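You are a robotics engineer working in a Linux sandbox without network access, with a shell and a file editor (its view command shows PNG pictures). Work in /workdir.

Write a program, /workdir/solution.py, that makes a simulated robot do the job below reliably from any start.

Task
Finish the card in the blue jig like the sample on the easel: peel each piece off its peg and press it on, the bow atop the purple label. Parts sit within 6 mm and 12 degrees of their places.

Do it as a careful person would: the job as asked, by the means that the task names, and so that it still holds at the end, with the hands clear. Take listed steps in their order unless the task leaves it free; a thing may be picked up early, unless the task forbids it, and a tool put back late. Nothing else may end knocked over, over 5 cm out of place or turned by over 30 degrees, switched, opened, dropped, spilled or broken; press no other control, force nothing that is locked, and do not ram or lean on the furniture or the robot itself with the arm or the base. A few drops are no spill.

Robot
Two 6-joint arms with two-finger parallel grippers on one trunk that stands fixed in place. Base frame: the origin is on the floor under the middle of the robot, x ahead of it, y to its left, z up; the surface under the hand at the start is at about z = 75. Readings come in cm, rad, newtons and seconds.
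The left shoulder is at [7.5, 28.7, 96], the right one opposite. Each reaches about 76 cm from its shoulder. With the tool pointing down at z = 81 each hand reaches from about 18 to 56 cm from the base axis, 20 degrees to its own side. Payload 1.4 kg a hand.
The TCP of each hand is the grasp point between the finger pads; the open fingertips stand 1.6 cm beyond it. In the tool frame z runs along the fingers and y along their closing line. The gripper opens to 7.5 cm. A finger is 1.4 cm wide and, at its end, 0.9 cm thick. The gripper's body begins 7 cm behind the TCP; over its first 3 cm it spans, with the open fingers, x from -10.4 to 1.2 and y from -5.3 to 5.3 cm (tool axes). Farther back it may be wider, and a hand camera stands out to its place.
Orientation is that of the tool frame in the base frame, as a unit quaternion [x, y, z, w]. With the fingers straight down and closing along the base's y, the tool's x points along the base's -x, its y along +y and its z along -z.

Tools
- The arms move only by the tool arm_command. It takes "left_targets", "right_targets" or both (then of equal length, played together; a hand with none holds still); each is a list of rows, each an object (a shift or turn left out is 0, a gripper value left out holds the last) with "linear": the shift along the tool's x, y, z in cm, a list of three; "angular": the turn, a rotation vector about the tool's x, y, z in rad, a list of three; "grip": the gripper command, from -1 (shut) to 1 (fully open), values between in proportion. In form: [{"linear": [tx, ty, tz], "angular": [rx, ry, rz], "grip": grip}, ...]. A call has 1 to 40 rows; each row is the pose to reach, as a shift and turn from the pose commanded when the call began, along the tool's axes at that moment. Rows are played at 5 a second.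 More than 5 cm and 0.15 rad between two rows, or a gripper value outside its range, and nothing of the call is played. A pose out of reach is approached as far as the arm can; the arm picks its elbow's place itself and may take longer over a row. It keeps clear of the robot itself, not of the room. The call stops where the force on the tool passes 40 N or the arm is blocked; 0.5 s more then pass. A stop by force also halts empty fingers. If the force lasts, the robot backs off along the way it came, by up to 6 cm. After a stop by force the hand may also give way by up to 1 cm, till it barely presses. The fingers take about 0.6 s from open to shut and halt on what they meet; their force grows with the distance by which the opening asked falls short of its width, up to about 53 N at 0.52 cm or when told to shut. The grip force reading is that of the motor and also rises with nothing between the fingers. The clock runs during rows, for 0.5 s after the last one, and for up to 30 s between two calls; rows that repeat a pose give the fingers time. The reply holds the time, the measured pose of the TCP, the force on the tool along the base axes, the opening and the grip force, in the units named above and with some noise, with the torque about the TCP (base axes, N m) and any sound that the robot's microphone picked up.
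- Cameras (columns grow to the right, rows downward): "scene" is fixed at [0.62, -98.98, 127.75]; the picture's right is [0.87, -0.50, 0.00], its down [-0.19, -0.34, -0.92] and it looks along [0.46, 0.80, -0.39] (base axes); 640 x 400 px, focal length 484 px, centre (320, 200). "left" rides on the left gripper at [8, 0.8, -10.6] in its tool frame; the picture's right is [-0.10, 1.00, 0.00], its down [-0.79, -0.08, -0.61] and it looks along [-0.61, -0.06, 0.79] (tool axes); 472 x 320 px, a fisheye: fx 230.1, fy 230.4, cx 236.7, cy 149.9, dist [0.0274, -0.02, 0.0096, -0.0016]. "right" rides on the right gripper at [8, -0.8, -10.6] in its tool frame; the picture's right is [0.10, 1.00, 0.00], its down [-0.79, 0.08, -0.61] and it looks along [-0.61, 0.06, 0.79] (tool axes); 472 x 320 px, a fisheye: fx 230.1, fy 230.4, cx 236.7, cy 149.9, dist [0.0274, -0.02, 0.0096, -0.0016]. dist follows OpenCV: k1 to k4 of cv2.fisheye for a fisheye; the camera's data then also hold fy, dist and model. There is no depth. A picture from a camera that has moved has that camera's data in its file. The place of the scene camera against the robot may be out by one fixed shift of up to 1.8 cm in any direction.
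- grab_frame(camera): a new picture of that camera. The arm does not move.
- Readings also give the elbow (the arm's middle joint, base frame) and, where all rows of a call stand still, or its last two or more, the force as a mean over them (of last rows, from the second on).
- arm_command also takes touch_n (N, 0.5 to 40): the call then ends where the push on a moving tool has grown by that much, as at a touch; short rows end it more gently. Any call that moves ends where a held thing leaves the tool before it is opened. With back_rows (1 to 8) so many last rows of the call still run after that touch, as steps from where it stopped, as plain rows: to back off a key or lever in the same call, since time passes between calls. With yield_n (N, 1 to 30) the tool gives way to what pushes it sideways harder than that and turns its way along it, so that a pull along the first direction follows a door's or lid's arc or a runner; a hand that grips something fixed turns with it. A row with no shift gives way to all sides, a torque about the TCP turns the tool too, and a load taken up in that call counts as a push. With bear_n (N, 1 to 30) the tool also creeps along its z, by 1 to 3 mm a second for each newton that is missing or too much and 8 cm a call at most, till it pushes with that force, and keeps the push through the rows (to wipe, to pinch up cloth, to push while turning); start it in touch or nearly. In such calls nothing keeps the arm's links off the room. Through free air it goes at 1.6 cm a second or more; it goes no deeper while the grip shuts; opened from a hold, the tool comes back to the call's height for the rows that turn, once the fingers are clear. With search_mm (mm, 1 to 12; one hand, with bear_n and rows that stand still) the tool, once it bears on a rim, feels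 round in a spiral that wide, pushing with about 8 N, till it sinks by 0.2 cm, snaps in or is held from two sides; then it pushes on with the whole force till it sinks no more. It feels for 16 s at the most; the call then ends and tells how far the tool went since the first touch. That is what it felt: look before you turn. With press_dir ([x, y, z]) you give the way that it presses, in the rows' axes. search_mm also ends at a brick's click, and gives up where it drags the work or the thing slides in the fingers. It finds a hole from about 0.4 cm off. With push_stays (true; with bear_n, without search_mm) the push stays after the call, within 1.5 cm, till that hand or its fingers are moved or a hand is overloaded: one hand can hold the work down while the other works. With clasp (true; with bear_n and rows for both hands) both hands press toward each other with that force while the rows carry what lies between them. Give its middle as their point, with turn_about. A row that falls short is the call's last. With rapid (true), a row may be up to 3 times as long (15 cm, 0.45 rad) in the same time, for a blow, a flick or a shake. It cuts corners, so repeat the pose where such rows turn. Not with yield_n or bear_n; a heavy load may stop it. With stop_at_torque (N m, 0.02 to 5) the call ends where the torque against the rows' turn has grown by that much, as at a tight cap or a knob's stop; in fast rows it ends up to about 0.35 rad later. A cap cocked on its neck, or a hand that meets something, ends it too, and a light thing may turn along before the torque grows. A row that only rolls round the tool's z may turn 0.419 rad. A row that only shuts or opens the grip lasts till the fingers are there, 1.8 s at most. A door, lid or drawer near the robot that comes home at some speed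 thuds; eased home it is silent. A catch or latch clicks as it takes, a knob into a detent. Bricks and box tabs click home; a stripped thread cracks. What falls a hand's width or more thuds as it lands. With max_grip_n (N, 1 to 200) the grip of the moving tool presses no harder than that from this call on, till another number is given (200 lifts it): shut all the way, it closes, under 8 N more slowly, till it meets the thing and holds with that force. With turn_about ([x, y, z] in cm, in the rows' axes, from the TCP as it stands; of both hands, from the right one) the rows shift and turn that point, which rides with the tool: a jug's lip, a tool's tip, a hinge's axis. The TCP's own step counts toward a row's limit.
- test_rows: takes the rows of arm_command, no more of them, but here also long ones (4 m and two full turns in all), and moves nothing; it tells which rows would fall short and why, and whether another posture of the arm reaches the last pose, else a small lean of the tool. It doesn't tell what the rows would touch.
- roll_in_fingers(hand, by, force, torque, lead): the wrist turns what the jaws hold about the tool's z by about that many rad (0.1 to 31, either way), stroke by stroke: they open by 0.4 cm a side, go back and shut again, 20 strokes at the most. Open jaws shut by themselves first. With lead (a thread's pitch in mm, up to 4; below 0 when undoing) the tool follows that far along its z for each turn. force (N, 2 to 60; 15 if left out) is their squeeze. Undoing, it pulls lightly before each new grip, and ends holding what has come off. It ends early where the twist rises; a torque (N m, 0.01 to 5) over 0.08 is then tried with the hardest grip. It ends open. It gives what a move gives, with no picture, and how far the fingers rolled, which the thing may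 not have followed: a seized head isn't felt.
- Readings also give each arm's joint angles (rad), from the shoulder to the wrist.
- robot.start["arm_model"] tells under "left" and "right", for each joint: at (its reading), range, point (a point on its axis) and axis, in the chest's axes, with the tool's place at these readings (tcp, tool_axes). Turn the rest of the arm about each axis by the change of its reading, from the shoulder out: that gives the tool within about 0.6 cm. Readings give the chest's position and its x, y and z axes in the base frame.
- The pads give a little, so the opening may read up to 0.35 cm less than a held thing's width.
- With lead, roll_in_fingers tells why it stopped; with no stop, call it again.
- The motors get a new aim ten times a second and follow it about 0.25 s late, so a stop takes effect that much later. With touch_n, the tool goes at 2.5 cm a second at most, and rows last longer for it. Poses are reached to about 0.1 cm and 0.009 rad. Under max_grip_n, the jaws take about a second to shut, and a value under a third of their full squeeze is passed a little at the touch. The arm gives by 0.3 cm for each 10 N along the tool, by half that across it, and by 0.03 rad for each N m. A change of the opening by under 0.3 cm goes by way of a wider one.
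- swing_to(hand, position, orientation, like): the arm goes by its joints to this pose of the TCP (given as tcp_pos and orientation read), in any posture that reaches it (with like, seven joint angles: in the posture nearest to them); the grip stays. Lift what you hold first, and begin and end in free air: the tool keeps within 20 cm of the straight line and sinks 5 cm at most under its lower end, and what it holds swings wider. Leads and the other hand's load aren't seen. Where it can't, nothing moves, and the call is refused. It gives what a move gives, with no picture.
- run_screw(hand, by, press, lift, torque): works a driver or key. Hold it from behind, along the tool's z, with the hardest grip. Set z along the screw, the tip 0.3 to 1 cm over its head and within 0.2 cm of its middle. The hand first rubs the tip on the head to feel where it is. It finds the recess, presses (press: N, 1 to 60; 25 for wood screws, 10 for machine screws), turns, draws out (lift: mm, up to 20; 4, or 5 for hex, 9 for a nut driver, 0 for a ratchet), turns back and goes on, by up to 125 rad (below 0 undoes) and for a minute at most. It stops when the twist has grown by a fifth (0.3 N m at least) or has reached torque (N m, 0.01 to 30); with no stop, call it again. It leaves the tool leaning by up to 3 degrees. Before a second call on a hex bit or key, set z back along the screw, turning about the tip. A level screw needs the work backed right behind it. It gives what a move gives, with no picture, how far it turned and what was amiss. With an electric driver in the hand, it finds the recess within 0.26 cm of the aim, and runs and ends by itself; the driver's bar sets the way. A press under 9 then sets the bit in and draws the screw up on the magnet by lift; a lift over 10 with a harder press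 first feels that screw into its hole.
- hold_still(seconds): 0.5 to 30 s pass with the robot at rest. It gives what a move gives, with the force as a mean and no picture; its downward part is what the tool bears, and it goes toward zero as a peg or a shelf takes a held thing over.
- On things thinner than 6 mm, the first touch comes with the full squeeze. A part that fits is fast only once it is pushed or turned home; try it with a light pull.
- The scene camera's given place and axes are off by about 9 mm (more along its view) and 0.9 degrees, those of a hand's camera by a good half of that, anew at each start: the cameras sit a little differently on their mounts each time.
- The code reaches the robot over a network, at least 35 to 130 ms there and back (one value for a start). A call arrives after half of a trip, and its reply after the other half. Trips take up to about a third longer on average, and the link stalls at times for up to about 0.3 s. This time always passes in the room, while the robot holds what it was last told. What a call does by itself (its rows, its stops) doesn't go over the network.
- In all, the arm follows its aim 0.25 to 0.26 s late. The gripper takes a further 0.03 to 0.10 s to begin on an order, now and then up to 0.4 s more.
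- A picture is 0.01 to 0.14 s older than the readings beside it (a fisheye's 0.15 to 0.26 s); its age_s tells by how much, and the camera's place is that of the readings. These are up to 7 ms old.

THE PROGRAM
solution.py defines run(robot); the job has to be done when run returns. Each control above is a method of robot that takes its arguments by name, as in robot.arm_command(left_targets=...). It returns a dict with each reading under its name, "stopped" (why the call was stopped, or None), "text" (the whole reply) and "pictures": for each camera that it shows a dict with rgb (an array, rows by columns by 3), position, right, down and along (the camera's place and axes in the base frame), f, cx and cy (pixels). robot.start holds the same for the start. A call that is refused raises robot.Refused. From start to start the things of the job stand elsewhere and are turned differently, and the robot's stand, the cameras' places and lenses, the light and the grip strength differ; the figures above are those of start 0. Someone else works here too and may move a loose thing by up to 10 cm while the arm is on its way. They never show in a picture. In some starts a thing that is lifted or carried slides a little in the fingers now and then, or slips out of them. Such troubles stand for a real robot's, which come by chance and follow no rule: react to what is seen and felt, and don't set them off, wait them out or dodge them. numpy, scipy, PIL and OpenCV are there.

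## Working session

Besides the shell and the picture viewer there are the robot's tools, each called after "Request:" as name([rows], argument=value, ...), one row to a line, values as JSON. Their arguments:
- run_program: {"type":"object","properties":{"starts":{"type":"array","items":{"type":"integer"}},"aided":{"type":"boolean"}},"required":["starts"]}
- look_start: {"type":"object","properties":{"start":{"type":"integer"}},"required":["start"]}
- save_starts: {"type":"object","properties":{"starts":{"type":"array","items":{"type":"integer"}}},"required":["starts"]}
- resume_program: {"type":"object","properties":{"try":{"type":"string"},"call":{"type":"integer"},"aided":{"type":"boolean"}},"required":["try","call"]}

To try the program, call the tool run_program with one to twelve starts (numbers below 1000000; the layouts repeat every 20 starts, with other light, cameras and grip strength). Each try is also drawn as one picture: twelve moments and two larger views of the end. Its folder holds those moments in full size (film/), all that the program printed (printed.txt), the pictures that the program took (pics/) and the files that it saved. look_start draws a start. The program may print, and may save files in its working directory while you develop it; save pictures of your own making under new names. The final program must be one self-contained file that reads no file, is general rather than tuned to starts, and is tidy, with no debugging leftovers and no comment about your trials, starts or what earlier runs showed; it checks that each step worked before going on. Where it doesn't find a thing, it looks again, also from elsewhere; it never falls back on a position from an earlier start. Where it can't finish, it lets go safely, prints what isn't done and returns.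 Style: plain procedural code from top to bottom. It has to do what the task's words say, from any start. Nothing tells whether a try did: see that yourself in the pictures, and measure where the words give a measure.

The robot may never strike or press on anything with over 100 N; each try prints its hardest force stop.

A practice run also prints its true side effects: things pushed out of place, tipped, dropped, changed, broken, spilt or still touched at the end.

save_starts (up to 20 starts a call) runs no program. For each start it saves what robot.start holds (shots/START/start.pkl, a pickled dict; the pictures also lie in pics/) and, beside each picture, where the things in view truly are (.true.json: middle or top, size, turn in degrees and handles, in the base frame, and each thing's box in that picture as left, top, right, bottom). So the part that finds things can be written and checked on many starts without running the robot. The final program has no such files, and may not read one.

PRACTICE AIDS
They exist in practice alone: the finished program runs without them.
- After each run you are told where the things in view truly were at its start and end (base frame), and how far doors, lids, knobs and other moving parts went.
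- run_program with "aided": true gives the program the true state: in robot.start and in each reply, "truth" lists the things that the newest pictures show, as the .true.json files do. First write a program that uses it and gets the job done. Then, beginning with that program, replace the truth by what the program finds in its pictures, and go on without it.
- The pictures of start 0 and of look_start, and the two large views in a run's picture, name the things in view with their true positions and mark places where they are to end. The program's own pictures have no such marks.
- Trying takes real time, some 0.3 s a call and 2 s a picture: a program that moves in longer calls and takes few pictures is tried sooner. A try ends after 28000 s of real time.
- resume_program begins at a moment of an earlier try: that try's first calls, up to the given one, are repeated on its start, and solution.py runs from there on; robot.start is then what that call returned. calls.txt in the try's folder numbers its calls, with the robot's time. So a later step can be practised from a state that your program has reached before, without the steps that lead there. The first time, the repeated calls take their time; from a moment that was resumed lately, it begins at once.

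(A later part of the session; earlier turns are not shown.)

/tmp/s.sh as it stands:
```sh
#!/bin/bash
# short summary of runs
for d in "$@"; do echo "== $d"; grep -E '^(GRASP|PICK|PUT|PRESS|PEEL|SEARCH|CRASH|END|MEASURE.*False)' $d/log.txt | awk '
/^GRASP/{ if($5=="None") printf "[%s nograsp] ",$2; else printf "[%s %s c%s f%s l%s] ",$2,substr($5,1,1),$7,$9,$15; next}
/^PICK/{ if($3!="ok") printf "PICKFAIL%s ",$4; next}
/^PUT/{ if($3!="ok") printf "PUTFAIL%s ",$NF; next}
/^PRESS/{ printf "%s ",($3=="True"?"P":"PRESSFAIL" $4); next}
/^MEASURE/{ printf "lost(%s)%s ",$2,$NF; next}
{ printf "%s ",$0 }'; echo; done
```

Request:
run_program(starts=[17,117,137,157,79,99], aided=true)

```text
start 17: the program ran to its end; ended at 1627 s after 769 calls; force stops 0; side effects: none; picture: runs/050_start17/film.png
truly, at the start (base frame, cm): moon sticker middle [38.8, -12.0, 75.2], turned 23.0 degrees; round label sticker middle [17.4, -16.8, 75.6], turned -122.0 degrees; pumpkin sticker middle [24.3, 2.5, 75.6], turned -121.0 degrees; bat sticker middle [38.0, -3.4, 75.2], turned 40.0 degrees; banner sticker middle [36.0, -24.4, 75.2], turned -93.0 degrees; ribbon bow middle [16.1, -5.8, 75.4], turned 131.0 degrees; bare black card middle [26.5, 11.0, 75.7], turned -90.0 degrees; glue stick cap middle [45.0, 9.5, 82.8], turned 90.0 degrees; glue stick middle [45.0, 9.5, 79.0], turned 90.0 degrees; sample easel middle [24.9, 25.8, 82.5], turned -86.0 degrees; punch lever middle [52.8, -8.5, 80.4], turned to -0.0 degrees (shut 0.0, open 17.0); tablet middle [56.5, -37.4, 75.8], turned 90.0 degrees; circle punch middle [53.0, -8.5, 77.3], turned 90.0 degrees; purple card strip middle [57.0, 0.5, 75.0], turned 93.0 degrees; burnisher middle [63.0, -22.1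, 75.2], turned 90.0 degrees
truly, at the end (base frame, cm): moon sticker middle [29.8, 11.0, 76.0], turned -94.0 degrees; round label sticker middle [29.5, 10.5, 76.4], turned -91.0 degrees; pumpkin sticker middle [23.4, 13.7, 76.0], turned -90.0 degrees; bat sticker middle [24.6, 9.1, 76.0], turned -89.0 degrees; banner sticker middle [21.4, 8.9, 76.0], turned -90.0 degrees; ribbon bow middle [30.3, 10.3, 77.0], turned -95.0 degrees; sample easel middle [24.9, 25.8, 82.5], turned -86.0 degrees; tablet middle [56.5, -37.4, 75.8], turned 90.0 degrees; glue stick cap middle [45.0, 9.5, 82.8], turned 90.0 degrees; bare black card middle [26.5, 11.0, 75.7], turned -90.0 degrees; glue stick middle [45.0, 9.5, 79.0], turned 90.0 degrees; punch lever middle [52.8, -8.5, 80.4], turned to -0.0 degrees (shut 0.0, open 17.0); press crank middle [71.0, 30.9, 88.2], turned to 0.0 degrees (shut 0.0, open 1440.0); bare acrylic block middle [59.9, -57.1, 75.9], turned 130.0 degrees; circle punch middle [53.0, -8.5, 77.3], turned 90.0 degrees; burnisher middle [63.0, -22.1, 75.2], turned 90.0 degrees
truly, parts that move: punch lever turns from 0 (shut) to 17 (open) degrees: -0 at the start, -0 to -0 on the way, -0 at the end; steel roller turns from -10 (shut) to 1100 (open) degrees: 0 at the start, 0 to 0 on the way, 0 at the end; press crank turns from 0 (shut) to 1440 (open) degrees: 0 at the start, 0 to 0 on the way, 0 at the end; tablet power key slides from 0 (shut) to 2 (open) mm: -0 at the start, -0 to -0 on the way, -0 at the end
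All six pieces are pressed on in their places.

start 117: the program ran to its end; ended at 1498 s after 690 calls; force stops 0; side effects: none; picture: runs/050_start117/film.png
truly, at the start (base frame, cm): moon sticker middle [38.8, -12.0, 75.2], turned 23.0 degrees; round label sticker middle [17.4, -16.8, 75.6], turned -122.0 degrees; pumpkin sticker middle [24.3, 2.5, 75.6], turned -121.0 degrees; bat sticker middle [38.0, -3.4, 75.2], turned 40.0 degrees; banner sticker middle [36.0, -24.4, 75.2], turned -93.0 degrees; ribbon bow middle [16.1, -5.8, 75.4], turned 131.0 degrees; bare black card middle [26.5, 11.0, 75.7], turned -90.0 degrees; glue stick cap middle [45.0, 9.5, 82.8], turned 90.0 degrees; glue stick middle [45.0, 9.5, 79.0], turned 90.0 degrees; sample easel middle [24.9, 25.9, 82.5], turned -86.0 degrees; punch lever middle [52.8, -8.5, 80.4], turned to -0.0 degrees (shut 0.0, open 17.0); circle punch middle [53.0, -8.5, 77.3], turned 90.0 degrees; tablet middle [56.5, -37.4, 75.8], turned 90.0 degrees; purple card strip middle [57.0, 0.5, 75.0], turned 93.0 degrees; burnisher middle [63.0, -22.1, 75.2], turned 90.0 degrees; pick-up tool middle [68.5, -20.6, 75.9], turned -13.0 degrees
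truly, at the end (base frame, cm): moon sticker middle [29.8, 10.7, 76.0], turned -125.0 degrees; round label sticker middle [29.5, 10.5, 76.4], turned -91.0 degrees; pumpkin sticker middle [23.4, 13.6, 76.0], turned -90.0 degrees; bat sticker middle [24.9, 9.1, 76.0], turned -91.0 degrees; banner sticker middle [21.6, 8.8, 76.0], turned -89.0 degrees; ribbon bow middle [30.4, 10.5, 77.0], turned -92.0 degrees; sample easel middle [24.9, 25.9, 82.5], turned -86.0 degrees; tablet middle [56.5, -37.4, 75.8], turned 90.0 degrees; tablet power key middle [53.0, -23.7, 75.8], slid to -0.0 (shut 0.0, open 0.2); glue stick cap middle [45.0, 9.5, 82.8], turned 90.0 degrees; bare black card middle [26.5, 11.0, 75.7], turned -90.0 degrees; glue stick middle [45.0, 9.5, 79.0], turned 90.0 degrees; punch lever middle [52.8, -8.5, 80.4], turned to -0.0 degrees (shut 0.0, open 17.0); bare acrylic block middle [59.9, -57.1, 75.9], turned 130.0 degrees; press crank middle [71.0, 30.9, 88.2], turned to 0.0 degrees (shut 0.0, open 1440.0); circle punch middle [53.0, -8.5, 77.3], turned 90.0 degrees
truly, parts that move: punch lever turns from 0 (shut) to 17 (open) degrees: -0 at the start, -0 to -0 on the way, -0 at the end; steel roller turns from -10 (shut) to 1100 (open) degrees: 0 at the start, 0 to 0 on the way, 0 at the end; press crank turns from 0 (shut) to 1440 (open) degrees: 0 at the start, 0 to 0 on the way, 0 at the end; tablet power key slides from 0 (shut) to 2 (open) mm: -0 at the start, -0 to -0 on the way, -0 at the end
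All six pieces are pressed on in their places.

start 137: the simulator could not run this start; take another

start 157: the simulator could not run this start; take another

start 79: the program ran to its end; ended at 1998 s after 763 calls; force stops 0; side effects: none; picture: runs/050_start79/film.png
truly, at the start (base frame, cm): moon sticker middle [23.6, 5.7, 76.0], turned 154.0 degrees; round label sticker middle [17.2, -23.2, 75.2], turned -118.0 degrees; pumpkin sticker middle [39.7, -16.6, 75.2], turned -171.0 degrees; bat sticker middle [17.0, -11.9, 75.6], turned -177.0 degrees; banner sticker middle [34.8, -10.7, 75.7], turned -99.0 degrees; ribbon bow middle [35.2, 3.7, 76.0], turned -62.0 degrees; glue stick cap middle [45.0, 9.5, 82.8], turned 90.0 degrees; bare black card middle [26.5, 11.0, 75.7], turned -90.0 degrees; sample easel middle [36.8, 26.9, 82.5], turned -93.0 degrees; glue stick middle [45.0, 9.5, 79.0], turned 90.0 degrees; punch lever middle [52.8, -8.5, 80.4], turned to -0.0 degrees (shut 0.0, open 17.0); circle punch middle [53.0, -8.5, 77.3], turned 90.0 degrees; purple card strip middle [57.0, 0.5, 75.0], turned 93.0 degrees; burnisher middle [63.0, -22.0, 75.2], turned 90.0 degrees; tablet middle [56.5, -37.4, 75.8], turned 90.0 degrees; button dish middle [65.5, -11.0, 76.2], turned 90.0 degrees
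truly, at the end (base frame, cm): moon sticker middle [29.8, 10.9, 76.0], turned 174.0 degrees; round label sticker middle [17.2, -23.2, 75.2], turned -118.0 degrees; pumpkin sticker middle [23.5, 13.5, 76.0], turned -87.0 degrees; bat sticker middle [24.6, 8.9, 76.0], turned -92.0 degrees; banner sticker middle [21.8, 8.7, 76.0], turned -89.0 degrees; ribbon bow middle [35.2, 3.7, 76.0], turned -62.0 degrees; sample easel middle [36.8, 26.9, 82.5], turned -93.0 degrees; tablet middle [56.5, -37.4, 75.8], turned 90.0 degrees; glue stick cap middle [45.0, 9.5, 82.8], turned 90.0 degrees; bare black card middle [26.5, 11.1, 75.7], turned -90.0 degrees; glue stick middle [45.0, 9.5, 79.0], turned 90.0 degrees; punch lever middle [52.8, -8.5, 80.4], turned to -0.0 degrees (shut 0.0, open 17.0); press crank middle [71.0, 30.9, 88.2], turned to 0.0 degrees (shut 0.0, open 1440.0); bare acrylic block middle [59.9, -57.1, 75.9], turned 130.0 degrees; circle punch middle [53.0, -8.5, 77.3], turned 90.0 degrees; burnisher middle [63.0, -22.0, 75.2], turned 90.0 degrees
truly, parts that move: punch lever turns from 0 (shut) to 17 (open) degrees: -0 at the start, -0 to -0 on the way, -0 at the end; steel roller turns from -10 (shut) to 1100 (open) degrees: 0 at the start, 0 to 0 on the way, 0 at the end; press crank turns from 0 (shut) to 1440 (open) degrees: 0 at the start, 0 to 0 on the way, 0 at the end; tablet power key slides from 0 (shut) to 2 (open) mm: -0 at the start, -0 to -0 on the way, -0 at the end
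Not done: label, bow

start 99: the program ran to its end; ended at 1889 s after 711 calls; force stops 0; side effects: none; picture: runs/050_start99/film.png
truly, at the start (base frame, cm): moon sticker middle [23.6, 5.7, 76.0], turned 154.0 degrees; round label sticker middle [17.2, -23.2, 75.2], turned -118.0 degrees; pumpkin sticker middle [39.7, -16.6, 75.2], turned -171.0 degrees; bat sticker middle [17.0, -11.9, 75.6], turned -177.0 degrees; banner sticker middle [34.8, -10.7, 75.7], turned -99.0 degrees; ribbon bow middle [35.2, 3.7, 76.0], turned -62.0 degrees; bare black card middle [26.5, 11.0, 75.7], turned -90.0 degrees; glue stick cap middle [45.0, 9.5, 82.8], turned 90.0 degrees; glue stick middle [45.0, 9.5, 79.0], turned 90.0 degrees; sample easel middle [36.8, 26.9, 82.5], turned -93.0 degrees; punch lever middle [52.8, -8.5, 80.4], turned to -0.0 degrees (shut 0.0, open 17.0); circle punch middle [53.0, -8.5, 77.3], turned 90.0 degrees; purple card strip middle [57.0, 0.5, 75.0], turned 93.0 degrees; burnisher middle [63.0, -22.0, 75.2], turned 90.0 degrees; tablet middle [56.5, -37.4, 75.8], turned 90.0 degrees; button dish middle [65.5, -11.0, 76.2], turned 90.0 degrees
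truly, at the end (base frame, cm): moon sticker middle [29.7, 10.8, 76.0], turned 174.0 degrees; round label sticker middle [17.2, -23.2, 75.2], turned -118.0 degrees; pumpkin sticker middle [23.3, 13.7, 76.0], turned -88.0 degrees; bat sticker middle [24.5, 8.9, 76.0], turned -90.0 degrees; banner sticker middle [21.8, 8.8, 76.0], turned -90.0 degrees; ribbon bow middle [35.2, 3.7, 76.0], turned -62.0 degrees; sample easel middle [36.8, 26.9, 82.5], turned -93.0 degrees; tablet middle [56.5, -37.4, 75.8], turned 90.0 degrees; glue stick cap middle [45.0, 9.5, 82.8], turned 90.0 degrees; bare black card middle [26.5, 11.1, 75.7], turned -90.0 degrees; glue stick middle [45.0, 9.5, 79.0], turned 90.0 degrees; punch lever middle [52.8, -8.5, 80.4], turned to -0.0 degrees (shut 0.0, open 17.0); press crank middle [71.0, 30.9, 88.2], turned to 0.0 degrees (shut 0.0, open 1440.0); bare acrylic block middle [59.9, -57.1, 75.9], turned 130.0 degrees; circle punch middle [53.0, -8.5, 77.3], turned 90.0 degrees; burnisher middle [63.0, -22.0, 75.2], turned 90.0 degrees
truly, parts that move: punch lever turns from 0 (shut) to 17 (open) degrees: -0 at the start, -0 to -0 on the way, -0 at the end; press crank turns from 0 (shut) to 1440 (open) degrees: 0 at the start, 0 to 0 on the way, 0 at the end; steel roller turns from -10 (shut) to 1100 (open) degrees: 0 at the start, 0 to 0 on the way, 0 at the end; tablet power key slides from 0 (shut) to 2 (open) mm: -0 at the start, -0 to -0 on the way, -0 at the end
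Not done: label, bow
```

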